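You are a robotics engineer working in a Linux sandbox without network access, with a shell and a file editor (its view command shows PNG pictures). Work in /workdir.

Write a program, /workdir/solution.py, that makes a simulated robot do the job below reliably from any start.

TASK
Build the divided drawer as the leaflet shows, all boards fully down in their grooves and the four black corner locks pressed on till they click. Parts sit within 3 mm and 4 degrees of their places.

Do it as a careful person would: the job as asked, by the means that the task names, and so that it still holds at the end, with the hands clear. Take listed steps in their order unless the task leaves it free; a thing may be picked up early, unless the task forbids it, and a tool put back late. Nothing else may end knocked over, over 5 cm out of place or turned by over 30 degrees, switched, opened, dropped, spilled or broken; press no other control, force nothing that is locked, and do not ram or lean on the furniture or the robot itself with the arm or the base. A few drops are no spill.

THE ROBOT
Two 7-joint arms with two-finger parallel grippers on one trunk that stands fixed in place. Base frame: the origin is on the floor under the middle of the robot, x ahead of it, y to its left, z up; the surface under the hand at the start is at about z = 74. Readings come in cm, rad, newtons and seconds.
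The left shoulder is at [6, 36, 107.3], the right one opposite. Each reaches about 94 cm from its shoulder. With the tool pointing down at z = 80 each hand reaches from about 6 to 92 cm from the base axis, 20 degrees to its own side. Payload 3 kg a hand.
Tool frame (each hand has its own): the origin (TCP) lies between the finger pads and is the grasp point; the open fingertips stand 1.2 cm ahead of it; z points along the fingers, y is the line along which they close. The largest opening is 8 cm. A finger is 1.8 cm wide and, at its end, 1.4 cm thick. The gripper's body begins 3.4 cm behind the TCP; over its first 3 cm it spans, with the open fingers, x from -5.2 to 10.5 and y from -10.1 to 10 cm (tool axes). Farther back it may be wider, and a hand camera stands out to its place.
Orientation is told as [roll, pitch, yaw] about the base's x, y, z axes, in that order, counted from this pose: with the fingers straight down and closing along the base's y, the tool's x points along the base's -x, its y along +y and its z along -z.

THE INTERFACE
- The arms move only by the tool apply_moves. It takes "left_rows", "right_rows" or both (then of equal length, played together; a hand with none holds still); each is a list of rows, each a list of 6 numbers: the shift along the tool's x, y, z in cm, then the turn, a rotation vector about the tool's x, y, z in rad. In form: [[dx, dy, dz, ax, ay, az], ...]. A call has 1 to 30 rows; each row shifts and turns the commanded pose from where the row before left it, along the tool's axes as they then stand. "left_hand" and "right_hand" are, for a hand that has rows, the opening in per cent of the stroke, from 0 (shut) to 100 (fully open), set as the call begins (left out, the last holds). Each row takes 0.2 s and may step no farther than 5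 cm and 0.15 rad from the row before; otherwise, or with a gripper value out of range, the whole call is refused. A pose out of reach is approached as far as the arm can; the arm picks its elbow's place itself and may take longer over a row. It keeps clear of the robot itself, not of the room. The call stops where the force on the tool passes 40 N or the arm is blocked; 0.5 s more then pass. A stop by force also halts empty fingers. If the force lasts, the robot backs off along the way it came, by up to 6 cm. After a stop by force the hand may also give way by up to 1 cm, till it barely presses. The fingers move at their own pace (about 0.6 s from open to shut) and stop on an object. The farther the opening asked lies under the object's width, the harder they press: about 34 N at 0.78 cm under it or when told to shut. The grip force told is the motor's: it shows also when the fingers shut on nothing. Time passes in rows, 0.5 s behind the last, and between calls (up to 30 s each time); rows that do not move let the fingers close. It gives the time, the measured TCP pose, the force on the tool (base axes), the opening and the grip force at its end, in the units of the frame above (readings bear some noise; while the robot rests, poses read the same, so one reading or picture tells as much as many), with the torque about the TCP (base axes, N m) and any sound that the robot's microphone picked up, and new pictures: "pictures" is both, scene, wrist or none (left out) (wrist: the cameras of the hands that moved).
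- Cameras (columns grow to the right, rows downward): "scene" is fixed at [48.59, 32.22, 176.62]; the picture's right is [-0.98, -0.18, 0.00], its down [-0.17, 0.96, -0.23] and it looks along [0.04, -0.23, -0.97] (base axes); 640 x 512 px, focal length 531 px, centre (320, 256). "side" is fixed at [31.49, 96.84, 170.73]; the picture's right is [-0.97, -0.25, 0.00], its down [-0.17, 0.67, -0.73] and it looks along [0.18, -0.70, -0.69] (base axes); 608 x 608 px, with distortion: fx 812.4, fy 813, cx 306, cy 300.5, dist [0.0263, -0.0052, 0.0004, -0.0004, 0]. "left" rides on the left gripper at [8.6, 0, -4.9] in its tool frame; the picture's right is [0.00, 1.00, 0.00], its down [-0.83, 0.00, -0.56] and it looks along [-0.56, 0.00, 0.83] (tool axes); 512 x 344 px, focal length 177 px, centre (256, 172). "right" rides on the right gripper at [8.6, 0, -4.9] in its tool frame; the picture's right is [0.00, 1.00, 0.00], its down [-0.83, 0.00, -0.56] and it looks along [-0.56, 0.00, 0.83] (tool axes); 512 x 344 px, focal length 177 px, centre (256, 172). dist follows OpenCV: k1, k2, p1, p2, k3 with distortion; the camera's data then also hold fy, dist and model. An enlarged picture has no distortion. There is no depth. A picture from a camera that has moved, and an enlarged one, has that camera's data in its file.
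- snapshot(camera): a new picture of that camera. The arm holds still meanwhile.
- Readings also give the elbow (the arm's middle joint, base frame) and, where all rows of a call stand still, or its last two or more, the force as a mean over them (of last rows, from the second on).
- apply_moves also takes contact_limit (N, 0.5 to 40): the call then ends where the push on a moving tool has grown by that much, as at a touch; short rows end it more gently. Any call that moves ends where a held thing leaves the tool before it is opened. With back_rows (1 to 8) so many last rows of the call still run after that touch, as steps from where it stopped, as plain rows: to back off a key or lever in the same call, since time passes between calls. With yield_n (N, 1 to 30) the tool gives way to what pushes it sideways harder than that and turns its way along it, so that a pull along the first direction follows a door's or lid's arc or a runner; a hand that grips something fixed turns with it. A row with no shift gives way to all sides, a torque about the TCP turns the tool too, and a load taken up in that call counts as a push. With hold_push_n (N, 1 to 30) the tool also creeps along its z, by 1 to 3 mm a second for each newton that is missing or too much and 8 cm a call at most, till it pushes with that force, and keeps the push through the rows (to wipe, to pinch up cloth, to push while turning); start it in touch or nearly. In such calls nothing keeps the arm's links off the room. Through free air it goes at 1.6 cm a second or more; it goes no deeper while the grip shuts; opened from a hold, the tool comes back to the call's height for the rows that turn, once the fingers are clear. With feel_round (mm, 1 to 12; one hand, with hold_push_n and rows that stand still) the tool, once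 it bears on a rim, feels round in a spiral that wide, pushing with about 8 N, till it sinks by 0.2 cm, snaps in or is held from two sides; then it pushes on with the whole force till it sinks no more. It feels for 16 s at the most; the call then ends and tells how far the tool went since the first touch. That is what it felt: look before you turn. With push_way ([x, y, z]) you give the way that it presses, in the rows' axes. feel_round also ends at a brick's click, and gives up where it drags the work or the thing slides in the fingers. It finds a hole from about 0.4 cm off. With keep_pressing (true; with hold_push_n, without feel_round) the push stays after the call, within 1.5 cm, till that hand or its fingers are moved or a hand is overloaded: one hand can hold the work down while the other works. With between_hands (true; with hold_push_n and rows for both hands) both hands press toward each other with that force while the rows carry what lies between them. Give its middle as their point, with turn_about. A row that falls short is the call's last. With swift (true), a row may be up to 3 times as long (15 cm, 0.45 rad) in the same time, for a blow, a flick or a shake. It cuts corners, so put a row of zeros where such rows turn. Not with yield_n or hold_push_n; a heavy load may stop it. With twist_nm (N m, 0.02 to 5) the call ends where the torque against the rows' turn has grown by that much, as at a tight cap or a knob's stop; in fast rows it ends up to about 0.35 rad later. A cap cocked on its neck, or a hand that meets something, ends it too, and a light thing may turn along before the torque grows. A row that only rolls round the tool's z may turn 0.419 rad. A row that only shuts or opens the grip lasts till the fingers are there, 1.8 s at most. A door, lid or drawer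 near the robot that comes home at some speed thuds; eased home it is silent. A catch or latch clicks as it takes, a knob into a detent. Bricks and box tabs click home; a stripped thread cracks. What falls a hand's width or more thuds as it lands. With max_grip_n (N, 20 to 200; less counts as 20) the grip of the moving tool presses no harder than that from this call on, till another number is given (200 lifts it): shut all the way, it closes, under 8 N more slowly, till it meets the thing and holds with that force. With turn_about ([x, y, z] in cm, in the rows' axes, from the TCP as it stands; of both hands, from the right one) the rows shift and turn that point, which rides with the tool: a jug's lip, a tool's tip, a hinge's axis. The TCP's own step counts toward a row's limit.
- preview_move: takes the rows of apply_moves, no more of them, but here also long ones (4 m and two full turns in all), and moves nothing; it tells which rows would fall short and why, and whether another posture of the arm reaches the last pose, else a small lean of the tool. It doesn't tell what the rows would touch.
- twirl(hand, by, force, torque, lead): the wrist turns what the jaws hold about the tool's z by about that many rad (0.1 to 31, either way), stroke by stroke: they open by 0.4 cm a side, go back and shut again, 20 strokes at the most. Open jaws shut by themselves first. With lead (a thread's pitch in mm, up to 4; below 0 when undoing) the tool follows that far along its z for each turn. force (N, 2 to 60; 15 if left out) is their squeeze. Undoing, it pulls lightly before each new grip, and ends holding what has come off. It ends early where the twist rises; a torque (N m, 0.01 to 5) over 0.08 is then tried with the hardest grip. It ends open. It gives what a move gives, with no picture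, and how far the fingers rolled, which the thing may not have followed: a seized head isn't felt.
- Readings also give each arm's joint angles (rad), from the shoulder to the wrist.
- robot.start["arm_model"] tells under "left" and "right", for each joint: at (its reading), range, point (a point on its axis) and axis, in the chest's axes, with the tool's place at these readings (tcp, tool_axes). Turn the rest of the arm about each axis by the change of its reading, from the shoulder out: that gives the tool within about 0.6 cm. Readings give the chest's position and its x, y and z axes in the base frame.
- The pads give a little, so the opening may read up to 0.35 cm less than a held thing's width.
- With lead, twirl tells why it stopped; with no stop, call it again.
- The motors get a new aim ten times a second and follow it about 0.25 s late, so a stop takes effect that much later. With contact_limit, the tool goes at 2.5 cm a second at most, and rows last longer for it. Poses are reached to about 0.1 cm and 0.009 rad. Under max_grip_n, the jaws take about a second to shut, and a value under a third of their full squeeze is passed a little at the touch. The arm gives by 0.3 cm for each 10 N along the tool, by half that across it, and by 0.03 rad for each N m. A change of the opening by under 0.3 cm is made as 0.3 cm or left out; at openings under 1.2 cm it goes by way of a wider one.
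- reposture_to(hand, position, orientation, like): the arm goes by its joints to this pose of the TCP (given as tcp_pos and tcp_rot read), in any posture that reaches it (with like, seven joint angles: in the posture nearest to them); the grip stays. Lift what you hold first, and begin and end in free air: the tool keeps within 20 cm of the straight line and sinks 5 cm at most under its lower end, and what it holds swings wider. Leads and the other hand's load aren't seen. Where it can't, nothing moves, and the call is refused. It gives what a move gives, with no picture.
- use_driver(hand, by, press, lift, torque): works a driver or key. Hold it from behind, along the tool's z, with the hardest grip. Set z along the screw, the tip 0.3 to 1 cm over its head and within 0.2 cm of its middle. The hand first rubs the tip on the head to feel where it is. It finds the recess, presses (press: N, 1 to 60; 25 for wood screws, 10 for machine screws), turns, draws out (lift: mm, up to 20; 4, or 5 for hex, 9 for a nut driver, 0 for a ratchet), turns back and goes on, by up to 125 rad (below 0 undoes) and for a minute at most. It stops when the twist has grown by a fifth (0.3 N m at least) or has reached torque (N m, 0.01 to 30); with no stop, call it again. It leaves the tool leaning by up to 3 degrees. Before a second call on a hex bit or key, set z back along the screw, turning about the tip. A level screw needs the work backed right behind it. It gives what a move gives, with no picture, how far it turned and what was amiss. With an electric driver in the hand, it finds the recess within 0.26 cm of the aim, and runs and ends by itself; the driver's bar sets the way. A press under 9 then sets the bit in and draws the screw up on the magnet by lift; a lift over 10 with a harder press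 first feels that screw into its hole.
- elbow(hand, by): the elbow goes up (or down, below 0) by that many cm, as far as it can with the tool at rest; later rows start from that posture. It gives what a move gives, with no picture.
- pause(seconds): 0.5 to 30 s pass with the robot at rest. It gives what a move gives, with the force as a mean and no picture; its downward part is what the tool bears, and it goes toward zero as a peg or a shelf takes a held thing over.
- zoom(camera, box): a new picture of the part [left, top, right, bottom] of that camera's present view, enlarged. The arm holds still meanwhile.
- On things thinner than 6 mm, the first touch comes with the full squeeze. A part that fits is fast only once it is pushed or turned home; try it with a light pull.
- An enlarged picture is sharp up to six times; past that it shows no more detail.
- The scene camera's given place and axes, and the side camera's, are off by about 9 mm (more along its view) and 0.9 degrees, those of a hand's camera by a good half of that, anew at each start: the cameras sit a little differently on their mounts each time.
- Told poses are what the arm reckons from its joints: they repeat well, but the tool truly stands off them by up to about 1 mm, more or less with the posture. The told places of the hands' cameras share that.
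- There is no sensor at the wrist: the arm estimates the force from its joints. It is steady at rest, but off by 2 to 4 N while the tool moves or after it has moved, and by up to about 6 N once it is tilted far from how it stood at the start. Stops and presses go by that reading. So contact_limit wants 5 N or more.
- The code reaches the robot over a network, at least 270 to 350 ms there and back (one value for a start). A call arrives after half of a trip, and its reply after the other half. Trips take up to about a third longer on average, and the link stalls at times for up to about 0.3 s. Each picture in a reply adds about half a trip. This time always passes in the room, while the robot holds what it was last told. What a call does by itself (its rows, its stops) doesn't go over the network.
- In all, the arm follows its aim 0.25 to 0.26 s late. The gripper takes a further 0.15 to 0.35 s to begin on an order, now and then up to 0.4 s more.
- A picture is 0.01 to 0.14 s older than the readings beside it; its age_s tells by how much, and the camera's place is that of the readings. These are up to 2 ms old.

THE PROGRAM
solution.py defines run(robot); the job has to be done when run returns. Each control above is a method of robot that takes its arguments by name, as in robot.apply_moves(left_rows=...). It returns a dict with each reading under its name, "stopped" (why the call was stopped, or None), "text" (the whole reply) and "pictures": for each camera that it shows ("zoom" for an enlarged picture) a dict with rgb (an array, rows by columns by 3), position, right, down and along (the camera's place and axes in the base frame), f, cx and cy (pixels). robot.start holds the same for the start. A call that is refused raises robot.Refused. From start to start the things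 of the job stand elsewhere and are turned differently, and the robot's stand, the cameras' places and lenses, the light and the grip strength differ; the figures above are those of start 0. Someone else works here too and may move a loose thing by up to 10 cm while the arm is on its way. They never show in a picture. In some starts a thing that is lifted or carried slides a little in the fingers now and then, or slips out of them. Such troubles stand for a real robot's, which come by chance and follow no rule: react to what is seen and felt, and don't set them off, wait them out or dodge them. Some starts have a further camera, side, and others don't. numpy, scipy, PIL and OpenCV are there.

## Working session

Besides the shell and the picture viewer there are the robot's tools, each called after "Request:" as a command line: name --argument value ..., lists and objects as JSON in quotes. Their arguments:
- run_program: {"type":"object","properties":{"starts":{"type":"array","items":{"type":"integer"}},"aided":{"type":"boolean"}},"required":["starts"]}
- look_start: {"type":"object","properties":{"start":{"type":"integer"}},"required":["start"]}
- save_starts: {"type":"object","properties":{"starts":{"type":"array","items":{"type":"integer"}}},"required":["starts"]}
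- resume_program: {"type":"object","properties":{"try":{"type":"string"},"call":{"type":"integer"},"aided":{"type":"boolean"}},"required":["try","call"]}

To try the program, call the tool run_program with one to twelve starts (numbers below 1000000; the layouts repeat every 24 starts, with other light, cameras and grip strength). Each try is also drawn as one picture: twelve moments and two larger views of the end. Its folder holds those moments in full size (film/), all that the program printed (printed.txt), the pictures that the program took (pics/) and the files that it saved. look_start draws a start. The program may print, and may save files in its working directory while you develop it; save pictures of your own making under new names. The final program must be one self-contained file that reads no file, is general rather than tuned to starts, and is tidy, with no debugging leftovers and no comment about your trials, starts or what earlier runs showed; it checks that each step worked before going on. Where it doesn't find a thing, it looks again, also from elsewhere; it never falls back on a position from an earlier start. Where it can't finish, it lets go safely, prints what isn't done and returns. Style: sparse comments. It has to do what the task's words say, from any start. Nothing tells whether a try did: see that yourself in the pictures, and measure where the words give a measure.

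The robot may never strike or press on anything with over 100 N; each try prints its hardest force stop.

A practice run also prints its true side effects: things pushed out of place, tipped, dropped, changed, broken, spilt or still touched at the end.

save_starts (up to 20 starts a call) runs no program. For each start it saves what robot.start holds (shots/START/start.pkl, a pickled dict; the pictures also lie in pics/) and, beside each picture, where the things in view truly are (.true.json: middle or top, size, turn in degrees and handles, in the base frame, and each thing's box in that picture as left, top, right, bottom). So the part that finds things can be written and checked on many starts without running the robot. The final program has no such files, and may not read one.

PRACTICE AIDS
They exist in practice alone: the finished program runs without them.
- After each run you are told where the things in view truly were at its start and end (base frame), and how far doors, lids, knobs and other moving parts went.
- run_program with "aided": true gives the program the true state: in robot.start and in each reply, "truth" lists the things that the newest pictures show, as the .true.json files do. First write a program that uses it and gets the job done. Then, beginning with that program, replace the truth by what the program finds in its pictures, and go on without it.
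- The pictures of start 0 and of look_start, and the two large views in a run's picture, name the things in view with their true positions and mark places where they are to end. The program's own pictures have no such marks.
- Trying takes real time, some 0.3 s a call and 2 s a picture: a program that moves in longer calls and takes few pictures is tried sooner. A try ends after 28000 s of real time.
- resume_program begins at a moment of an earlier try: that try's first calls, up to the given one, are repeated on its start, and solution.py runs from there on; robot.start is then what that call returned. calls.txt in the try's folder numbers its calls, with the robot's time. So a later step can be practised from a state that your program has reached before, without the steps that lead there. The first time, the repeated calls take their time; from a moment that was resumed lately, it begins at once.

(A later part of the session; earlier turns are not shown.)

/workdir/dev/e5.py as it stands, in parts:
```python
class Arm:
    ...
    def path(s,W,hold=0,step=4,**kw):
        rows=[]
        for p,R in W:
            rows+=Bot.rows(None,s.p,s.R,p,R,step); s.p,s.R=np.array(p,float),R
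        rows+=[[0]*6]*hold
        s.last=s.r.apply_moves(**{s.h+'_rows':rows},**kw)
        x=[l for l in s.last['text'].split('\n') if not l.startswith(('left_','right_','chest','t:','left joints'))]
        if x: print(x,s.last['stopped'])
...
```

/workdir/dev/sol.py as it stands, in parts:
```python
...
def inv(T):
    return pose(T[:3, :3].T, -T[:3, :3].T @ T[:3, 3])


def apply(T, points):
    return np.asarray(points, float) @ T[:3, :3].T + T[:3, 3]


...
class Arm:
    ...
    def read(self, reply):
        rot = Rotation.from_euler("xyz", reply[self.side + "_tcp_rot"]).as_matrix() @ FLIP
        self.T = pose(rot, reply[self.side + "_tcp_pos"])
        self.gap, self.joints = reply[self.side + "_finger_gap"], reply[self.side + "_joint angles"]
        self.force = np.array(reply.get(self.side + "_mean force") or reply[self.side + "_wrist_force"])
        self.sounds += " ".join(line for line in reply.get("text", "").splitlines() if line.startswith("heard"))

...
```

```bash
cd /workdir && sed -n '/^\[265 /,$p' runs/029_start84/trace.txt | grep -vE "guarded|align|track|pic " | cut -c1-230; echo; sed -n '/^\[240 /,/^\[336 /p' runs/029_start80/trace.txt | grep -vE "pic " | cut -c1-200 | head -120; grep -c "take_lock False" runs/0[12]*/trace.txt | grep -v ":0"
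```

```text
[265 104] press_lock True
[265 115] PLAN lock right (87.66,-28.90,74.00,0.00) grasp (87.24,-28.99,75.64,12.00) tilt 0.45 stud (-10.8, 13.8) (60.88,17.45,81.95,-36.00) slack 4.2 4.8 cost 4.2
[273 115] fit_lock [ 87.658 -28.896  74.   ] 0.6 (87.66,-28.90,74.00,0.00)
[278 115] take_lock False 3.81
[281 116] spots scene [[95.0, -26.9], [54.5, -10.4], [58.5, 4.1], [77.5, -15.2], [60.5, -17.2], [27.0, 9.8], [23.5, 15.3], [26.3, 3.6], [87.3, 16.8], [81.8, 19.1]]
[282 116] fit_lock [ 95.027 -26.905  74.   ] 0.63 (95.27,-27.09,74.00,0.00)
[283 116] fit_lock [ 54.527 -10.405  74.   ] 0.6 (54.45,-10.72,74.00,0.00)
[283 125] PLAN lock right (54.45,-10.72,74.00,0.00) grasp (54.31,-10.80,75.53,30.00) tilt 0.2 stud (-10.8, 13.8) (61.07,17.18,81.83,6.00) slack 5.3 6.9 cost 5.4
[289 125] fit_lock [ 54.448 -10.722  74.001] 0.64 (54.51,-10.57,73.99,-0.00)
[293 125] take_lock True 2.04
[296 126] gauge_lock [0. 0. 0.] 0.11
[303 126]   ! apply_moves None ['heard: snap'] {'right_wrist_force': [-4.7, -6.0, 19.6]}
[306 126] press_lock True
[306 129] PLAN lock none
[306 132] PLAN lock none
[306 136] PLAN lock none
[306 137] PLAN lock none
[306 139] PLAN lock none
[306 141] PLAN lock none
[308 141] END

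[240 75] press_lock True
[240 86] PLAN lock left (56.46,-14.90,74.00,0.00) grasp (56.46,-15.06,75.53,90.00) tilt 0.2 stud (11.8, 14.05) (57.99,26.42,81.87,-150.00) slack 5.1 16.3 cost 4.5
[247 86] fit_lock [ 56.458 -14.903  74.002] 0.52 (56.49,-14.85,74.01,0.00)
[249 86] align 0.67 7/3,3 -4/5,5 slack 5.4
[250 86] guarded -2.18 went [-0.04  0.03 -2.2 ] z 75.51 F [-0.22  0.3  -0.95] gap 3.8 
[252 86] take_lock True 2.09
[255 86] gauge_lock [0. 0. 0.] 0.17
[255 86] track drawer True [ 0.131 -0.129 -0.079  0.003  0.002  0.003] 1.05
[260 86] align 0.31 -12/13,13 -6/-2,-2 -2/10,10 3/-5,-5 -6/-3,-3 1/-2,-2 slack 16.2
[261 86] guarded -1.6 went [ 0.    0.   -0.73] z 82.38 F [ 1.6  0.3 -1.8] gap 2.09 STOP
[265 87] gauge_lock [ 0.508 -0.    -0.368] 0.51
[265 87] track drawer True [ 0.001  0.005  0.014  0.001  0.    -0.   ] 1.04
[267 87] align 0.6 50/4,4 6/-5,-5 -3/-2,-2 slack 16.1
[268 87] guarded -1.6 went [ 0.01  0.02 -1.07] z 82.43 F [-2.8 -0.7 -1.5] gap 2.09 STOP
[269 87] guarded -0.25 went [0. 0. 0.] z 82.43 F [-4.86 -0.46  3.54] gap 2.09 
[270 87] guarded -0.25 went [ 0.01  0.   -0.01] z 82.42 F [-7.92 -0.04 10.72] gap 2.09 
[271 87] guarded -0.25 went [ 0.08 -0.01 -0.06] z 82.36 F [-7.19 -0.62 14.76] gap 2.09 
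[272 87] guarded -0.25 went [ 0.01  0.   -0.01] z 82.35 F [-8.52  0.33 20.5 ] gap 2.08 
[273 87] guarded -0.25 went [ 0.02  0.02 -0.02] z 82.33 F [-10.41   0.72  24.82] gap 2.08 
[274 87] guarded -0.25 went [ 0.02  0.   -0.02] z 82.31 F [-12.54   0.82  29.68] gap 2.07 
[275 87] guarded -0.25 went [-0.08 -0.06 -0.56] z 81.75 F [-8.43  1.52 21.03] gap 2.07 
[276 87] guarded -0.25 went [ 0.01  0.   -0.01] z 81.74 F [-10.31   1.37  25.52] gap 2.07 
[277 87]   ! apply_moves stopped in row 3 (left hand): the force on the tool passed its limit at 44 N (the readings are from after the stop); the commanded pose is now the measured one [] {'left_wrist
[277 87] guarded -0.25 went [ 0.05 -0.01 -0.19] z 81.55 F [-2.4  0.1  1.1] gap 2.07 STOP
[282 87] gauge_lock [0.211 0.036 0.581] 0.35
[282 87] track drawer True [ 0.025  0.006 -0.007  0.001  0.001 -0.004] 1.04
[283 87] align 0.08 12/6,6 0/0,0 slack 16.1
[284 87] guarded -1.6 went [-0.07 -0.03 -1.3 ] z 81.6 F [-3.35  0.82  7.05] gap 2.07 STOP
[285 87] guarded -0.25 went [ 0.03  0.02 -0.01] z 81.59 F [-1.38  1.03  4.52] gap 2.07 
[286 87] guarded -0.25 went [0.01 0.01 0.  ] z 81.59 F [-2.67  1.17 10.95] gap 2.07 
[287 87] guarded -0.25 went [ 0.02  0.03 -0.01] z 81.58 F [-4.2   1.5  15.68] gap 2.07 
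[288 87] guarded -0.25 went [ 0.12  0.06 -0.02] z 81.56 F [-5.64  3.12 21.24] gap 2.07 
[289 87] guarded -0.25 went [ 0.08 -0.02  0.01] z 81.57 F [-6.97  2.63 26.51] gap 2.07 
[290 87] guarded -0.25 went [ 0.03  0.02 -0.01] z 81.56 F [-6.94  3.51 31.3 ] gap 2.07 
[291 87] guarded -0.25 went [ 0.02 -0.01 -0.01] z 81.55 F [-3.11  0.06  9.45] gap 2.07 
[292 87] guarded -0.25 went [ 0.01 -0.01  0.  ] z 81.55 F [-4.8   0.43 14.07] gap 2.07 
[293 87] guarded -0.25 went [ 0.04  0.   -0.01] z 81.54 F [-7.69  1.13 21.36] gap 2.07 
[294 87] guarded -0.25 went [0.04 0.01 0.  ] z 81.54 F [-7.32  1.91 25.11] gap 2.07 
[296 88] press_lock False
[298 88] guarded -3.0 went [ 0.04 -0.04 -2.65] z 75.42 F [-5.89  2.31  5.25] gap 2.07 STOP
[300 97] PLAN lock left (56.54,-15.59,74.00,-90.09) grasp (56.54,-15.74,75.52,90.00) tilt 0.2 stud (11.8, 14.05) (58.22,26.45,81.81,-150.00) slack 4.5 16.3 cost 4.1
[303 97] fit_lock [ 56.544 -15.585  74.   ] 0.51 (56.87,-15.31,74.01,-0.00)
[304 97] align 0.65 2/6,6 slack 4.8
[305 97] guarded -2.16 went [ 0.01 -0.02 -2.08] z 75.61 F [-1.84 -0.37 -2.66] gap 3.77 
[307 97] take_lock True 2.07
[310 97] gauge_lock [0. 0. 0.] 0.13
[310 98] track drawer True [ 0.064 -0.049  0.03  -0.    -0.002 -0.007] 1.07
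[312 98] align 0.95 -25/12,12 -11/8,8 -3/5,5 slack 16.4
[313 98] guarded -1.6 went [ 0.06 -0.02 -0.81] z 82.48 F [-0.1 -0.1 -2.9] gap 2.07 STOP
[317 98] gauge_lock [0. 0. 0.] 0.15
[317 98] track drawer True [ 0.06   0.024 -0.028 -0.    -0.001  0.   ] 1.08
[317 98] align 0.62 -3/-3,-3 slack 16.3
[318 98] guarded -1.6 went [ 0.05  0.02 -0.88] z 82.48 F [-0.9 -1.6  0.2] gap 2.07 STOP
[322 98] gauge_lock [0. 0. 0.] 0.17
[322 99] track drawer True [-0.019 -0.01   0.009  0.    -0.001  0.001] 1.07
[322 99] align 0.58 -3/-2,-2 slack 16.3
[323 99] guarded -1.6 went [ 0.04  0.04 -0.84] z 82.47 F [ 0.9  1.  -0.9] gap 2.07 STOP
[327 99] gauge_lock [0. 0. 0.] 0.15
[327 99] track drawer True [ 0.019  0.004  0.011  0.    -0.    -0.   ] 1.07
[328 99] align 0.47 -11/0,0 -2/-1,-1 slack 16.4
[329 99] guarded -1.6 went [ 0.06 -0.03 -1.36] z 81.92 F [ 0.   0.  -0.8] gap 2.07 STOP
[330 99] guarded -0.25 went [ 0.04  0.   -0.01] z 81.91 F [-1.03  0.16  3.2 ] gap 2.07 
[331 99] guarded -0.25 went [ 0.05 -0.01 -0.01] z 81.9 F [-2.1   0.97  9.85] gap 2.07 
[332 99] guarded -0.25 went [ 0.   -0.01 -0.01] z 81.89 F [-4.02  1.26 14.74] gap 2.07 
[333 99]   ! apply_moves None ['heard: snap'] {'left_wrist_force': [-6.2, 2.6, 17.7]}
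[333 99] guarded -0.25 went [-0.06  0.01 -0.08] z 81.81 F [-6.26  2.38 17.58] gap 2.07 
[336 99] press_lock True
runs/017_start5/trace.txt:18
runs/017_start7/trace.txt:1
runs/018_start12/trace.txt:1
runs/018_start17/trace.txt:5
runs/021_start17/trace.txt:1
runs/026_start1/trace.txt:2
runs/027_start15/trace.txt:1
runs/029_start84/trace.txt:1
```

```bash
cd /workdir && sed -n '/^\[265 115/,/^\[281 /p' runs/029_start84/trace.txt | cut -c1-230; sed -n '/^ *2[789][0-9]/p' runs/029_start84/calls.txt | cut -c1-200 | tail -22; ls runs/029_start84/ | tail -22;  grep -B8 -A6 "take_lock False" runs/021_start17/trace.txt | cut -c1-200
```

```text
[265 115] PLAN lock right (87.66,-28.90,74.00,0.00) grasp (87.24,-28.99,75.64,12.00) tilt 0.45 stud (-10.8, 13.8) (60.88,17.45,81.95,-36.00) slack 4.2 4.8 cost 4.2
[273 115] fit_lock [ 87.658 -28.896  74.   ] 0.6 (87.66,-28.90,74.00,0.00)
[273 115] pic 34 lock
[274 115] align 0.68 -4/7,7 slack 4.3
[275 115] guarded -2.15 went [ 0.02  0.   -2.17] z 75.62 F [-0.39 -0.48 -0.29] gap 3.78 
[278 115] take_lock False 3.81
[281 116] spots scene [[95.0, -26.9], [54.5, -10.4], [58.5, 4.1], [77.5, -15.2], [60.5, -17.2], [27.0, 9.8], [23.5, 15.3], [26.3, 3.6], [87.3, 16.8], [81.8, 19.1]]
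278 693.6 s apply_moves
279 700.7 s apply_moves
280 704.4 s apply_moves
281 704.7 s snapshot
282 705.4 s zoom
283 706.1 s zoom
284 718.8 s apply_moves
285 719.9 s reposture_to
286 726.9 s apply_moves
287 729.0 s apply_moves
288 729.4 s snapshot
289 729.9 s zoom
290 732.1 s apply_moves
291 734.7 s apply_moves
292 736.1 s apply_moves
293 737.8 s apply_moves
294 741.9 s apply_moves
295 742.2 s snapshot
296 742.8 s zoom
297 744.8 s apply_moves
298 747.1 s apply_moves
299 748.7 s apply_moves
d024_track.jpg
d025_track.jpg
d026_lock.jpg
d027_lock.jpg
d028_lock.jpg
d029_lock.jpg
d030_lock.jpg
d031_track.jpg
d032_lock.jpg
d033_track.jpg
d034_lock.jpg
d035_lock.jpg
d036_lock.jpg
d037_lock.jpg
d038_track.jpg
film
film.png
log.pkl
pics
printed.txt
solution.py
trace.txt
[241 116]   ! apply_moves None ['heard: snap'] {'left_wrist_force': [-4.3, 1.6, 16.4]}
[241 116] guarded -0.25 went [ 0.    0.01 -0.11] z 81.79 F [-4.4   1.48 16.45] gap 2.07 
[244 116] press_lock True
[244 117] PLAN lock right (90.31,-17.43,74.00,0.00) grasp (89.68,-17.49,75.67,6.00) tilt 0.6 stud (-10.8, 13.8) (45.01,7.08,82.00,-48.00) slack 2.3 19.7 cost 5.1
[250 117] fit_lock [ 90.308 -17.426  74.002] 0.59 (90.39,-17.54,74.02,0.00)
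[250 117] pic 38 lock
[251 117] align 0.86 -5/1,1 slack 2.9
[252 117] guarded -2.13 went [ 0.03  0.03 -2.05] z 75.77 F [ 0.35 -1.79  1.43] gap 3.8 
[255 117] take_lock False 3.8
[258 117] spots scene [[95.3, -9.4], [47.8, 12.6], [52.1, -3.9], [37.8, 31.9], [84.3, 3.9], [47.1, 41.1], [27.3, -5.9], [51.3, 45.4], [45.1, 14.4], [63.1, 26.1]]
[259 118] fit_lock [95.315 -9.361 74.   ] 0.64 (95.69,-9.23,74.00,0.00)
[259 118] pic 39 lock
[259 119] PLAN lock none
[259 121] PLAN lock none
[259 122] PLAN lock none
```

```bash
cd /workdir && grep -E "ready|pic .*(lock|cal|track)" runs/029_start80/trace.txt | cut -c1-170 | sed -n '1,200p' | grep -E "ready|\[(2[4-9]|3[0-3])[0-9] |cal"; python3 - <<'E'
import pickle,numpy as np,sys
sys.path.insert(0,'dev')
from sol import *
np.set_printoptions(precision=2,suppress=True,linewidth=200)
L=pickle.load(open('runs/029_start80/log.pkl','rb'))
for i,p in enumerate(L):
    if 244<p['call']<336 and p['cam']=='left':
        tr=p['truth']; tr=tr['things'] if isinstance(tr,dict) else tr or []
        T,gap,lT,ld=p['tool']['left']
        locks=[t for t in tr if 'lock' in t['name']]
        if locks:
            t=min(locks,key=lambda t:np.linalg.norm(np.array(t['centre'])-T[:3,3]))
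            print(i,p['call'],'lock',t['centre'],'tilt',t['tilt'],'in tool',apply(inv(T),np.array(t['centre'])),'believed',None if ld is None else apply(ld,np.array([0,0,.6])),'stud',apply(p['stands'][0],np.array([11.8,14.05,0])))
E
```

```text
[15 9] ready left 4 0.63 [ 0.131  0.141 -1.212  0.001 -0.012  0.014] (59.39,7.94,74.06,44.91)
[15 9] pic 1 cal
[134 46] ready right 4 0.74 [ 0.531  0.237 -0.444 -0.002 -0.001 -0.004] (59.38,7.98,74.19,44.55)
[134 46] pic 15 cal
[247 86] pic 30 lock
[255 86] pic 31 track
[265 87] pic 32 gaugelock
[265 87] pic 33 track
[282 87] pic 34 gaugelock
[282 87] pic 35 track
[303 97] pic 36 lock
[310 98] pic 37 track
[317 98] pic 38 track
[322 99] pic 39 track
[327 99] pic 40 track
82 246 lock [56.4, -14.9, 74.6] tilt 0 in tool [-1.27 -0.26  6.83] believed None stud [57.87 26.36 74.14]
83 247 lock [56.4, -14.9, 74.6] tilt 0 in tool [-1.27 -0.26  6.83] believed None stud [57.87 26.36 74.14]
84 254 lock [57.9, 26.4, 82.2] tilt 0 in tool [-0.08 -0.04  0.88] believed [-0.02  0.    0.92] stud [57.87 26.36 74.14]
85 255 lock [57.9, 26.4, 82.2] tilt 0 in tool [-0.08 -0.04  0.88] believed [-0.02  0.    0.92] stud [57.87 26.36 74.14]
86 264 lock [58.0, 26.4, 82.3] tilt 4 in tool [-0.05 -0.01  0.91] believed [-0.02  0.    0.92] stud [57.99 26.35 74.08]
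87 265 lock [58.0, 26.4, 82.3] tilt 4 in tool [-0.05 -0.01  0.91] believed [-0.02  0.    0.92] stud [57.99 26.35 74.08]
88 281 lock [57.7, 26.2, 83.5] tilt 22 in tool [0.24 0.01 0.19] believed [-0.59  0.    1.18] stud [57.99 26.36 74.1 ]
89 282 lock [57.7, 26.2, 83.5] tilt 22 in tool [0.24 0.01 0.19] believed [-0.59  0.    1.18] stud [57.99 26.36 74.1 ]
90 302 lock [56.8, -15.4, 74.6] tilt 0 in tool [-1.04  0.31  6.86] believed None stud [58.07 26.39 74.09]
91 303 lock [56.8, -15.4, 74.6] tilt 0 in tool [-1.04  0.31  6.86] believed None stud [58.07 26.39 74.09]
92 309 lock [58.1, 26.4, 82.4] tilt 0 in tool [-0.14 -0.03  0.98] believed [-0.05 -0.    1.01] stud [58.07 26.39 74.09]
93 310 lock [58.1, 26.4, 82.5] tilt 0 in tool [-0.12 -0.03  0.88] believed [-0.05 -0.    1.01] stud [58.07 26.39 74.09]
94 316 lock [58.4, 26.5, 82.4] tilt 0 in tool [-0.17  0.01  0.94] believed [-0.05 -0.    1.01] stud [58.28 26.41 74.14]
95 317 lock [58.4, 26.5, 82.4] tilt 0 in tool [-0.17  0.01  0.94] believed [-0.05 -0.    1.01] stud [58.28 26.41 74.14]
96 321 lock [58.6, 26.6, 82.4] tilt 0 in tool [-0.11 -0.    0.91] believed [-0.05 -0.    1.01] stud [58.3  26.46 74.12]
97 322 lock [58.6, 26.6, 82.4] tilt 0 in tool [-0.11 -0.    0.91] believed [-0.05 -0.    1.01] stud [58.3  26.46 74.12]
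98 326 lock [58.0, 26.3, 82.5] tilt 1 in tool [-0.09  0.02  0.87] believed [-0.05 -0.    1.01] stud [58.28 26.44 74.14]
99 327 lock [58.0, 26.3, 82.4] tilt 1 in tool [-0.11  0.02  0.97] believed [-0.05 -0.    1.01] stud [58.28 26.44 74.14]
```

View /workdir/runs/029_start80/d032_gaugelock.jpg

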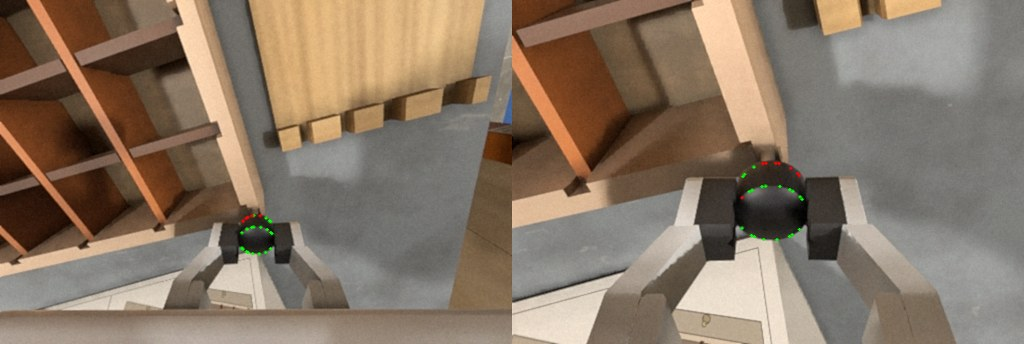

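View /workdir/runs/029_start80/d033_track.jpg

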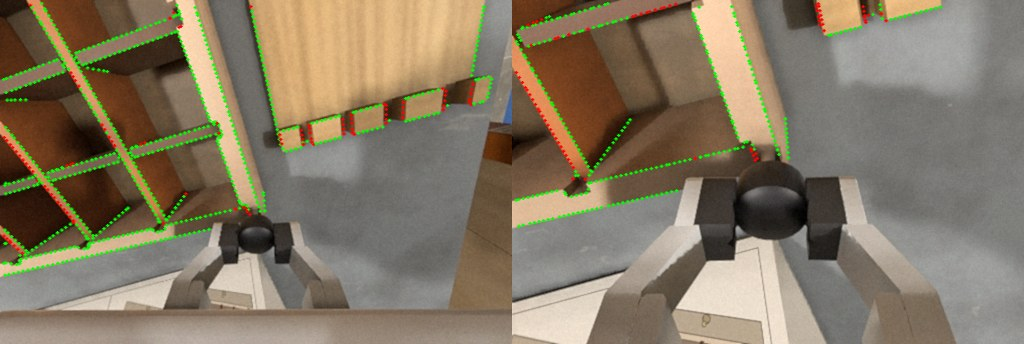

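```bash
cd /workdir && cat src/a_geom.py src/b_shapes.py
```

```text
"""Builds the divided drawer: front, back, long dividers, short dividers, corner locks.

Lengths are in cm. Poses are 4x4 matrices in the robot's base frame. The drawer's own frame lies on
the table under the middle of its inside, with x from the front to the back.
"""
import copy
import functools
import itertools
from collections import Counter, namedtuple

import cv2
import numpy as np
from scipy import ndimage
from scipy.spatial import cKDTree
from scipy.spatial.transform import Rotation

UP = np.array([0.0, 0.0, 1.0])
FLIP = np.diag([-1.0, 1.0, -1.0])


class Trouble(Exception):
    """A step could not be done."""


# ---------------------------------------------------------------- poses

def pose(rot=None, pos=(0, 0, 0)):
    T = np.eye(4)
    if rot is not None:
        T[:3, :3] = rot
    T[:3, 3] = pos
    return T


def turn(vector):
    return cv2.Rodrigues(np.array(vector, float))[0]


def planar(x, y, z=0.0, yaw=0.0):
    return pose(turn([0, 0, yaw]), (x, y, z))


def rolled(angle, height):
    """A turn about a line along x at this height."""
    return planar(0, 0, height) @ pose(turn([angle, 0, 0])) @ planar(0, 0, -height)


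def twist(v):
    return pose(turn(v[3:]), v[:3])


def untwist(T):
    return np.r_[T[:3, 3], Rotation.from_matrix(T[:3, :3]).as_rotvec()]


def inv(T):
    return pose(T[:3, :3].T, -T[:3, :3].T @ T[:3, 3])


def apply(T, points):
    return np.asarray(points, float) @ T[:3, :3].T + T[:3, 3]


def shifted(T, by):
    return pose(T[:3, :3], T[:3, 3] + by)


def raised(T, height):
    return shifted(T, UP * height)


def apart(a, b, points):
    return np.linalg.norm(apply(a, points) - apply(b, points), axis=-1).max()


def unit(vectors):
    return vectors / (np.linalg.norm(vectors, axis=-1, keepdims=True) + 1e-9)


def heading(T):
    return np.arctan2(T[1, 0], T[0, 0])


def levelled(T, z):
    return planar(T[0, 3], T[1, 3], z, heading(T))


def wrap(angle):
    return (angle + np.pi) % (2 * np.pi) - np.pi


def tool_pose(pos, yaw=0.0, tilt=0.0):
    """Fingers down, turned by yaw; a positive tilt raises the camera."""
    return pose(turn([0, 0, yaw]) @ turn([0, tilt, 0]) @ FLIP, pos)


# ---------------------------------------------------------------- shapes of the parts

class Shape:
    """Sharp edges, for finding a thing in pictures, and boxes that fill it."""

    def __init__(self, edges=(), boxes=()):
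        self.edges = np.array(edges, float).reshape(-1, 2, 3)
        self.boxes = np.sort(np.array(boxes, float).reshape(-1, 2, 3), axis=1)
        self._samples = self._skin = None

    def __add__(self, other):
        return Shape(np.r_[self.edges, other.edges], np.r_[self.boxes, other.boxes])

    def at(self, T):
        return Shape(apply(T, self.edges), apply(T, self.boxes))

    def samples(self):
        """Points along the edges, their directions and their edges' numbers."""
        if self._samples is None:
            span = self.edges[:, 1] - self.edges[:, 0]
            length = np.linalg.norm(span, axis=1)
            count = np.maximum(1, (length / 0.1).astype(int))
            ids = np.repeat(np.arange(len(count)), count)
            along = np.concatenate([(np.arange(n) + 0.5) / n for n in count])
            inner = (np.minimum(along, 1 - along) * length[ids] > 0.1) | (abs(along - 0.5) < 0.26)
            ids, along = ids[inner], along[inner]
            self._samples = self.edges[ids, 0] + span[ids] * along[:, None], span[ids] / length[ids, None], ids
        return self._samples

    def skin(self):
        """Points all over the boxes' faces."""
        if self._skin is None:
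            faces = []
            for low, high in self.boxes:
                pitch = 0.8 if (high - low).min() < 5 else 1.3
                grid = np.array(list(itertools.product(*(np.linspace(a, b, int((b - a) / pitch) + 2) for a, b in zip(low, high)))))
                faces.append(grid[((grid == low) | (grid == high)).any(1)])
            self._skin = np.concatenate(faces)
        return self._skin


def outline(corners, z):
    return [[(*a, z), (*b, z)] for a, b in zip(corners, corners[1:] + corners[:1])]


def uprights(corners, z0, z1):
    return [[(*c, z0), (*c, z1)] for c in corners]


def block(x0, x1, y0, y1, z0, z1):
    corners = [(x0, y0), (x1, y0), (x1, y1), (x0, y1)]
    return Shape(outline(corners, z1) + uprights(corners, z0, z1), [[(x0, y0, z0), (x1, y1, z1)]])


def grooved(x0, x1, plain, face, z0, z1, grooves):
    """An upright board along x, with grooves (middle, width, mouth, foot, depth) in its face at y = face."""
    inward = np.sign(plain - face)
    top, lips, boxes, start = [(x0, plain), (x0, face)], [], [], x0
    for middle, width, mouth, foot, depth in sorted(grooves):
        y = face + inward * depth
        top += [(middle - mouth / 2, face), (middle - foot / 2, y), (middle + foot / 2, y), (middle + mouth / 2, face)]
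        lips += [(middle - width / 2, face), (middle + width / 2, face)]
        boxes += [[(start, plain, z0), (middle - width / 2, face, z1)],
                  [(middle - width, plain, z0), (middle + width, y, z1)]]
        start = middle + width / 2
    top += [(x1, face), (x1, plain)]
    boxes.append([(start, plain, z0), (x1, face, z1)])
    ends = [(x0, plain), (x0, face), (x1, face), (x1, plain)]
    return Shape(outline(top, z1) + uprights(lips, z0 + 0.3, z1 - 0.4) + uprights(ends, z0 + 0.3, z1), boxes)


TABLE = 74.0
FLOOR, RIM, STUD_TOP = 0.8, 6.2, 6.9
CROSSINGS, LANES = (-5.6, 0.0, 5.6), (-6.6, 0.0, 6.6)
STUDS = ((11.8, 14.05), (11.8, -14.05), (-10.8, 13.8), (-10.8, -13.8))
LOCK_RADIUS, LOCK_HEIGHT = 1.1, 1.25


def narrow_grooves(places):
    return [(x, 0.7, 0.94, 0.94, 0.4) for x in places]


def base_shape():
    shape = Shape([[(x, -13.2, FLOOR), (x, 13.2, FLOOR)] for x in (-11.2, 13.6)],
                  [[(-11.2, -13.2, 0), (13.6, 13.2, FLOOR)]])
    for s in (-1, 1):
        shape += grooved(-11.2, 13.6, s * 14.4, s * 13.2, 0, RIM, narrow_grooves(CROSSINGS) + [(11.8, 1.3, 1.54, 1.54, 0.4)])
        stops = (-11.2, -5.95, -5.25, -0.35, 0.35, 5.25, 5.95, 11.15, 12.45, 13.6)
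        shape += Shape([[(a, s * 13.2, FLOOR), (b, s * 13.2, FLOOR)] for a, b in zip(stops[::2], stops[1::2])])
        y = s * 13.8
        tail = [(-11.2, y - 0.25), (-12.1, y - 0.55), (-12.1, y + 0.55), (-11.2, y + 0.25)]
        shape += Shape(uprights(tail[1:3], 0.3, RIM - 0.4), [[(-12.1, y - 0.3, 0), (-11.2, y + 0.3, RIM - 0.3)]])
    return shape + Shape(boxes=[[(x - 0.2, y - 0.2, RIM), (x + 0.2, y + 0.2, STUD_TOP)] for x, y in STUDS])


def notched(half, places):
    """The upper half of a divider with notches, and the lower half."""
    upper = Shape(boxes=[[(-half, -0.3, 0), (half, 0.3, 2.3)]])
    stops = [-half] + [x + d for x in places for d in (-0.35, 0.35)] + [half]
    for a, b in zip(stops[::2], stops[1::2]):
        left, right = a + 0.12 * (a > -half), b - 0.12 * (b < half)
        upper += Shape(outline([(left, -0.3), (right, -0.3), (right, 0.3), (left, 0.3)], 4.6)
                       + uprights([(a, -0.3), (b, -0.3), (b, 0.3), (a, 0.3)], 2.3, 4.3),
                       [[(a, -0.3, 0), (b, 0.3, 4.6)]])
    return upper, Shape(block(-half, half, -0.3, 0.3, 2.3, 0).edges)


def foot(length, thickness):
    return Shape(block(-length / 2, length / 2, -thickness / 2, thickness / 2, 0, 0).edges[:4])


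class Kind:
    """A sort of part. Its frame lies at the middle of its foot, with x along it.

    shape has the edges that show while it stands among others, whole has them all.
    """

    def __init__(self, name, size, shape, whole=None, holds=(), reversible=False):
        self.name, self.shape, self.holds, self.reversible = name, shape, holds, reversible
        self.length, self.thickness, self.height = size
        self.whole = whole or shape + foot(self.length, self.thickness)


BASE = base_shape()
FRONT = Kind("front", (31.2, 1.8, 6.2), grooved(
    -15.6, 15.6, 0.9, -0.9, 0, 6.2, narrow_grooves(LANES) + [(x, 0.6, 0.6, 1.25, 0.95) for x in (-13.8, 13.8)])
    + Shape(boxes=[[(-0.9, 0.9, 2.2), (0.9, 2.8, 4.0)]]), holds=(4.9, -3.3, -4.9))
BACK = Kind("back", (27.0, 1.2, 5.4), grooved(-13.5, 13.5, -0.6, 0.6, 0, 5.4, narrow_grooves(LANES)),
            holds=(4.9, -3.3, -4.9))
LONG = Kind("long divider", (27.0, 0.6, 4.6), notched(13.5, LANES)[0], sum(notched(13.5, LANES), Shape()),
            (4.7, -2.8, -4.7), True)
SHORT = Kind("short divider", (23.0, 0.6, 4.6), block(-11.5, 11.5, -0.3, 0.3, 0, 4.6),
             sum(notched(11.5, CROSSINGS), Shape()).at(rolled(np.pi, 2.3)), (3.3, 2.0, -2.8), True)

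SEATS = ([(FRONT, planar(-12.1, 0, 0, np.pi / 2)), (BACK, planar(11.8, 0, FLOOR, np.pi / 2))]
         + [(LONG, planar(x, 0, FLOOR, np.pi / 2)) for x in CROSSINGS] + [(SHORT, planar(0, y, FLOOR)) for y in LANES])

SHELF = 0.5
HOLDERS = ((((FRONT, 5.85), (BACK, 1.15), (LONG, -2.55), (LONG, -5.95)), 10.9, 8.1),
           (((LONG, 5.25), (SHORT, 1.75), (SHORT, -1.75), (SHORT, -5.25)), 9.4, 7.45))


def holder_shape(slots, half_x, half_y):
    shape = block(-half_x, half_x, -half_y, half_y, 0, SHELF)
    stops = [-half_y] + sorted(y + s * (kind.thickness / 2 + 0.05) for kind, y in slots for s in (-1, 1)) + [half_y]
    for s in (-1, 1):
        for a, b in zip(stops[::2], stops[1::2]):
            comb = block(s * (half_x - 1.8), s * half_x, a, b, SHELF, 1.9)
            shape += Shape(comb.edges[:4], comb.boxes)
    return shape


def lock_shape():
    ring = [(LOCK_RADIUS * np.cos(a), LOCK_RADIUS * np.sin(a)) for a in np.arange(16) * np.pi / 8]
    return Shape(outline(ring, LOCK_HEIGHT) + outline(ring, 0.16),
                 [[(-x * 0.97, -y * 0.97, 0), (x * 0.97, y * 0.97, LOCK_HEIGHT)] for x, y in ring[1:4]])


def leaflet_shape():
    corners = [(-9.6, -21, 0.7), (-9.6, 21, 0.7), (5.25, 21, 26.4), (5.25, -21, 26.4)]
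    return Shape(list(zip(corners, corners[1:] + corners[:1])),
                 [[(-9.6 + 0.578 * z, -21, z), (9.6, 21, z + 1.2)] for z in np.arange(0, 26, 1.2)])


PALM = Shape(boxes=[[(-2.1, -10.2, -6.5), (2.1, 10.2, -3.4)], [(-2.8, -10.2, -14.5), (2.8, 10.2, -6.5)],
                    [(-5.2, -1.6, -8.6), (-2.1, 1.6, -4.2)], [(7.4, -1.5, -8.2), (10.6, 1.5, -4.6)],
                    [(2.8, -1.0, -10.3), (7.6, 1.0, -6.8)], [(-4.6, -4.6, -22.0), (4.6, 4.6, -9.5)]])
WRIST = np.array([(5.6 * np.cos(a), y, 5.6 * np.sin(a)) for a in np.arange(24) * np.pi / 12 for y in np.arange(-6, 13.5, 1.2)])
TRUNK = Shape(boxes=[[(-150, -150, 50), (150, 150, TABLE)]]
              + [[(6 - a, y - b, 50), (6 + a, y + b, 116)] for y in (-36, 36) for a, b in ((12, 6), (9.5, 9.5), (6, 12))])
LOCK = Kind("corner lock", (2 * LOCK_RADIUS, 2 * LOCK_RADIUS, LOCK_HEIGHT), lock_shape())
LEAFLET = leaflet_shape()


@functools.lru_cache
def fingers(gap, margin=0.0):
    parts = ((0.9, 0, 1.4, -0.9, 1.2), (1.0, 0, 2.1, -2.0, -0.9), (1.1, 0.2, 2.8, -3.4, -2.0))
    boxes = Shape(boxes=[[(-x, s * (gap / 2 + inner), z0), (x, s * (gap / 2 + outer), z1)]
                         for x, inner, outer, z0, z1 in parts for s in (-1, 1)]).boxes
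    return Shape(boxes=boxes + [[-margin], [margin]])
```

```bash
cd /workdir && cat > dev/g2.py <<'E'
import pickle,numpy as np,sys,glob,re
sys.path.insert(0,'dev')
from sol import *
np.set_printoptions(precision=2,suppress=True,linewidth=200)
for d in sorted(glob.glob('runs/02[79]_*')+glob.glob('runs/02[12]_*')):
    try: L=pickle.load(open(d+'/log.pkl','rb'))
    except Exception: continue
    txt=open(d+'/trace.txt').read()
    g={int(m[0]):m[1] for m in re.findall(r'\[(\d+) \d+\] gauge_lock (.*)',txt)}
    out=[]
    for p in L:
        if p['call'] in g and p['cam']!='scene':
            tr=p['truth']; tr=tr['things'] if isinstance(tr,dict) else tr or []
            T,gap,lT,ld=p['tool'][p['cam']]
            locks=[t for t in tr if 'lock' in t['name']]
            if locks and ld is not None:
                t=min(locks,key=lambda t:np.linalg.norm(np.array(t['centre'])-T[:3,3]))
                e=np.array(t['centre'])-apply(T@ld,np.array([0,0,.62]))
                if np.linalg.norm(e)>.22 or not g[p['call']].replace('-','').replace(' ','').startswith('[0.0.0.]'): out.append(f"   {p['call']} world err {e} tilt {t['tilt']} gauge {g[p['call']]}")
    print(d,len(g),txt.count('press_lock True'),txt.count('press_lock False')); print('\n'.join(out)) if out else 0
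E
python3 dev/g2.py
```

```text
runs/021_start1 0 0 0
runs/021_start10 4 4 0
runs/021_start11 4 4 0
runs/021_start13 0 0 0
runs/021_start14 0 0 0
runs/021_start15 0 0 0
runs/021_start17 3 3 0
runs/021_start22 4 4 0
runs/021_start4 3 3 0
   202 world err [0.06 0.05 0.01] tilt 0 gauge [ 0.187  0.007 -0.166] 0.44
runs/021_start6 0 0 0
runs/021_start8 4 4 0
runs/021_start9 4 4 0
runs/022_start0 0 0 0
runs/022_start2 0 0 0
runs/022_start5 0 0 0
runs/022_start7 0 0 0
runs/027_start1 4 4 0
runs/027_start13 6 4 0
   283 world err [ 0.11  0.07 -0.21] tilt 0 gauge [0. 0. 0.] 0.29
runs/027_start14 5 4 0
   205 world err [ 0.17 -0.1  -0.2 ] tilt 1 gauge [0. 0. 0.] 0.1
   224 world err [-0.01 -0.12 -0.36] tilt 0 gauge [ 0.107 -0.065 -0.465] 0.55
runs/027_start15 7 4 0
runs/027_start16 5 4 0
runs/027_start17 4 4 0
runs/027_start4 10 4 1
runs/027_start6 4 4 0
runs/029_start79 4 4 0
runs/029_start80 10 4 1
   265 world err [ 0.03  0.01 -0.02] tilt 4 gauge [ 0.508 -0.    -0.368] 0.51
   282 world err [-0.54 -0.31  1.11] tilt 22 gauge [0.211 0.036 0.581] 0.35
runs/029_start81 0 0 0
runs/029_start82 14 4 1
runs/029_start83 4 4 0
runs/029_start84 3 3 0
```

```bash
cd /workdir && for r in 029_start82 027_start4; do echo == $r; sed -n '/PLAN lock/,$p' runs/$r/trace.txt | grep -E "PLAN lock|press_lock|guarded -1.6|track|snap|ready|LOST" | sed -E 's/ +/ /g' | cut -c1-170; grep ready runs/$r/trace.txt; done
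```

```text
== 029_start82
[219 87] PLAN lock right (73.47,-35.42,74.00,0.00) grasp (73.58,-35.30,75.53,-132.00) tilt 0.2 stud (11.8, -14.05) (69.55,-15.34,81.70,-168.00) slack 9.3 9.5 cost 1.1
[231 88] track drawer True [ 0.155 0.114 -0.041 0.006 0. -0.008] 0.95
[231 88] pic 32 track
[234 88] guarded -1.6 went [-0.06 -0.06 -0.93] z 82.18 F [-0.2 -0.1 0.3] gap 2.08 STOP
[238 88] track drawer True [-0.079 -0.12 0.029 -0.002 0.001 0.01 ] 1.04
[238 88] pic 33 track
[240 88] guarded -1.6 went [-0.09 0. -0.81] z 82.23 F [ 1.1 -1.5 1.8] gap 2.08 STOP
[244 89] track drawer True [ 0.006 -0.013 0.007 -0. 0. 0. ] 1.05
[244 89] pic 34 track
[245 89] guarded -1.6 went [ 0.03 0.02 -0.66] z 82.4 F [-2.6 -0.4 0.2] gap 2.08 STOP
[249 89] track drawer True [ 0.006 0.017 -0.016 0. 0. 0. ] 1.05
[249 89] pic 35 track
[251 89] guarded -1.6 went [ 0.04 0.04 -1.12] z 81.89 F [ 1. -0.6 2.9] gap 2.07 STOP
[255 89] ! apply_moves None ['heard: snap'] {'right_wrist_force': [-4.4, -3.7, 19.0]}
[258 89] press_lock True
[258 108] PLAN lock right (66.94,-19.04,74.00,0.00) grasp (66.99,-19.46,75.64,96.00) tilt 0.45 stud (11.8, 14.05) (69.08,12.86,81.89,-18.00) slack 5.6 4.9 cost 2.1
[269 109] track drawer True [-0.096 -0.03 -0.114 -0.005 0.005 -0.001] 0.97
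[269 109] pic 37 track
[271 109] guarded -1.6 went [ 0.07 0.04 -0.55] z 82.55 F [-0.1 -1.4 0.4] gap 2.1 STOP
[275 109] track drawer True [-0.016 0.012 0.007 -0.001 0.001 -0. ] 0.99
[275 109] pic 38 track
[276 109] guarded -1.6 went [ 0.07 -0.06 -1.06] z 82.02 F [-1.4 -3.7 3.1] gap 2.1 STOP
[281 109] ! apply_moves None ['heard: snap'] {'right_wrist_force': [-6.7, -10.2, 21.0]}
[284 109] press_lock True
[284 121] PLAN lock right (37.65,-31.70,74.00,0.00) grasp (37.96,-31.70,75.61,180.00) tilt 0.35 stud (-10.8, -13.8) (46.52,-15.13,81.69,-0.00) slack 12.4 12.2 cost 1.6
[295 122] track drawer True [-0.122 0.042 0.098 -0. -0.002 0.004] 0.79
[295 122] pic 40 track
[299 122] guarded -1.6 went [-0.01 0.03 -0.61] z 82.5 F [-1.6 0.8 0.9] gap 2.07 STOP
[303 123] track drawer True [ 0.003 0.019 0.009 0.001 -0.002 -0.001] 0.8
[303 123] pic 41 track
[304 123] guarded -1.6 went [-0.08 0.04 -0.65] z 82.5 F [-1. 1.2 0.6] gap 2.07 STOP
[308 124] track drawer True [ 0.21 -0.054 0.019 -0.002 -0.001 -0.004] 0.79
[308 124] pic 42 track
[310 124] guarded -1.6 went [-0.07 0.01 -0.61] z 82.49 F [-0.5 0.2 2.4] gap 2.07 STOP
[314 125] track drawer True [-0.013 0.032 -0.044 0.002 0.001 0.002] 0.84
[314 125] pic 43 track
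[315 125] guarded -1.6 went [ 0.07 0.08 -0.7 ] z 82.49 F [-1.7 -0.5 1.3] gap 2.07 STOP
[319 126] track drawer True [-0.006 -0.001 0.057 -0.001 -0.002 -0.001] 0.83
[319 126] pic 44 track
[321 126] guarded -1.6 went [-0.03 -0.04 -0.67] z 82.46 F [-1.8 -1.2 1.6] gap 2.07 STOP
[325 126] track drawer True [ 0.002 -0. 0.006 0.001 0. 0. ] 0.85
[325 126] pic 45 track
[328 126] guarded -1.6 went [-0.04 0.06 -0.7 ] z 82.45 F [0. 0.2 0.9] gap 2.07 STOP
[329 126] press_lock False
[334 138] PLAN lock right (37.62,-31.73,74.00,0.30) grasp (37.93,-31.73,75.61,180.00) tilt 0.35 stud (-10.8, -13.8) (46.57,-15.13,81.77,6.00) slack 12.3 10.8 cost 1.7
[345 139] track drawer True [ 0.013 0.002 -0.009 -0. 0. 0. ] 0.8
[345 139] pic 47 track
[346 139] guarded -1.6 went [ 0. -0.01 -1.14] z 81.95 F [ 0. -1.4 1.1] gap 2.07 STOP
[350 140] ! apply_moves None ['heard: snap'] {'right_wrist_force': [-2.2, -3.7, 24.8]}
[353 140] press_lock True
[353 147] PLAN lock right (40.95,-19.89,74.00,0.00) grasp (41.11,-19.87,75.53,-174.00) tilt 0.2 stud (-10.8, 13.8) (46.87,12.66,81.71,-90.00) slack 15.3 13.7 cost 1.7
[363 148] track drawer True [-0.17 -0.107 -0.005 0.004 0.009 0.008] 0.63
[363 148] pic 49 track
[366 148] guarded -1.6 went [ 0.05 -0.02 -1.17] z 81.93 F [ 0.4 -1. 2.3] gap 2.08 STOP
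[371 148] ! apply_moves None ['heard: snap'] {'right_wrist_force': [-5.1, -8.1, 24.3]}
[374 148] press_lock True
[22 15] ready right 4 0.77 [-0.228 -0.031  0.209  0.004  0.001  0.001] (57.53,-1.25,73.90,-0.07)
[34 35] ready left 4 0.67 [ 0.092 -0.179  0.063 -0.    -0.005  0.007] (57.58,-1.43,74.00,-0.10)
== 027_start4
[411 105] PLAN lock right (31.37,-73.47,74.00,0.00) grasp (31.52,-73.48,75.53,174.00) tilt 0.2 stud (-10.8, -13.8) (36.55,-55.25,81.77,96.00) slack 20.7 10.3 cost 1.0
[423 106] track drawer True [-0.041 0.096 0.097 -0.001 0.004 0.001] 0.96
[423 106] pic 53 track
[427 106] guarded -1.6 went [ 0.01 -0.03 -1.31] z 81.96 F [ 2.1 -0.3 3.1] gap 2.04 STOP
[430 106] ! apply_moves None ['heard: snap'] {'right_wrist_force': [-1.1, 2.9, 19.6]}
[433 106] press_lock True
[433 114] PLAN lock right (64.13,-65.76,74.00,0.00) grasp (64.28,-65.76,75.53,180.00) tilt 0.2 stud (11.8, -14.05) (59.29,-55.45,81.84,-168.00) slack 10.6 20.2 cost 0.3
[443 114] track drawer True [ 0.145 -0.084 -0.064 -0.002 -0.002 -0.004] 1.03
[443 114] pic 55 track
[445 114] guarded -1.6 went [ 0.01 0.05 -1.34] z 81.9 F [0.5 0.1 2.8] gap 2.07 STOP
[450 114] ! apply_moves None ['heard: snap'] {'right_wrist_force': [-6.6, 2.1, 26.2]}
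[453 114] press_lock True
[453 121] PLAN lock right (65.21,-49.19,74.00,0.00) grasp (65.36,-49.15,75.53,-168.00) tilt 0.2 stud (-10.8, 13.8) (37.01,-27.28,81.78,-96.00) slack 15.1 5.6 cost 0.4
[463 122] track drawer True [-0.2 -0.18 0.124 0.005 0.006 0.006] 0.99
[463 122] pic 57 track
[467 122] guarded -1.6 went [ 0.05 0.02 -0.82] z 82.53 F [2.8 1.8 3.5] gap 2.1 STOP
[471 123] track drawer True [ 0.011 0.003 -0.017 0.003 0.001 0.001] 1.01
[471 123] pic 58 track
[473 123] guarded -1.6 went [ 0.01 -0.03 -0.87] z 82.52 F [ 2.5 -0.7 2.9] gap 2.07 STOP
[477 123] track drawer True [-0.013 0.013 -0.04 0.003 0.001 -0. ] 1.01
[477 123] pic 59 track
[480 123] guarded -1.6 went [ 0.01 0.02 -0.92] z 82.53 F [ 1.7 -2.4 2.2] gap 2.1 STOP
[484 123] track drawer True [ 0.008 0.001 -0.03 0.003 -0.001 0. ] 1.03
[484 123] pic 60 track
[486 123] guarded -1.6 went [ 0.04 0.02 -0.9 ] z 82.52 F [2.4 0. 0.7] gap 2.07 STOP
[490 124] track drawer True [-0.025 -0.02 -0.054 0.003 -0.001 -0.001] 1.03
[490 124] pic 61 track
[492 124] guarded -1.6 went [ 0.02 0. -0.73] z 82.49 F [ 3.6 -1.9 2.4] gap 2.1 STOP
[496 124] track drawer True [ 0.021 0.03 -0.018 0.002 0.001 0.001] 1.02
[496 124] pic 62 track
[498 124] guarded -1.6 went [ 0.01 -0.04 -0.89] z 82.49 F [1.6 0.1 1.6] gap 2.07 STOP
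[499 124] press_lock False
[503 130] PLAN lock right (65.18,-49.33,74.00,12.09) grasp (65.33,-49.30,75.52,-168.00) tilt 0.2 stud (-10.8, 13.8) (36.77,-27.62,82.09,-96.00) slack 15.1 5.2 cost 0.4
[514 131] track drawer True [ 0.001 -0.008 0.004 0. 0. 0. ] 1.04
[514 131] pic 64 track
[516 131] guarded -1.6 went [ 0.05 0.08 -1.22] z 81.88 F [ 1.8 -0.2 1.6] gap 2.07 STOP
[518 131] ! apply_moves None ['heard: snap'] {'right_wrist_force': [0.4, -3.3, 18.4]}
[521 131] press_lock True
[521 135] PLAN lock none
[521 140] PLAN lock none
[521 144] PLAN lock right (30.63,-43.90,74.00,0.00) grasp (30.79,-43.90,75.53,-0.00) tilt -0.2 stud (11.8, 14.05) (61.50,-27.86,81.86,-72.00) slack 2.7 21.0 cost 9.7
[521 147] PLAN lock right (30.63,-43.90,74.00,0.00) grasp (30.79,-43.91,75.53,174.00) tilt 0.2 stud (11.8, 14.05) (62.91,-27.75,81.84,168.00) slack 3.5 19.1 cost 8.2
[521 150] PLAN lock right (30.63,-43.90,74.00,0.00) grasp (30.78,-43.94,75.53,162.00) tilt 0.2 stud (11.8, 14.05) (63.81,-27.76,81.83,168.00) slack 3.6 18.2 cost 6.6
[523 151] track drawer True [ 0.039 0.033 -0.012 -0.01 -0.007 0.004] 1.07
[523 151] pic 65 track
[530 151] track drawer True [ 0.017 0.074 -0.026 -0.003 -0.004 -0.001] 1.08
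[530 151] pic 66 track
[530 155] PLAN lock right (30.63,-43.90,74.00,0.00) grasp (30.78,-43.94,75.53,162.00) tilt 0.2 stud (11.8, 14.05) (63.62,-27.34,81.78,-96.00) slack 3.6 21.0 cost 6.6
[540 155] track drawer True [ 0.027 0.047 0.042 -0. 0.003 -0. ] 1.01
[540 155] pic 68 track
[543 155] guarded -1.6 went [ 0.02 -0.01 -1.27] z 81.85 F [2.5 0.3 2.9] gap 2.04 STOP
[548 155] ! apply_moves None ['heard: snap'] {'right_wrist_force': [-5.3, -3.2, 27.9]}
[551 155] press_lock True
[553 155] track drawer True [ 0.023 -0.017 -0.021 -0. -0.003 -0.001] 1.08
[553 155] pic 69 track
[560 155] track drawer True [ 0.217 -0.136 0.026 0.002 -0.002 -0.01 ] 1.01
[560 156] pic 70 track
[15 9] ready right 4 0.54 [ 0.132 -0.499 -0.569  0.004  0.003  0.007] (47.50,-41.41,74.00,-0.16)
```

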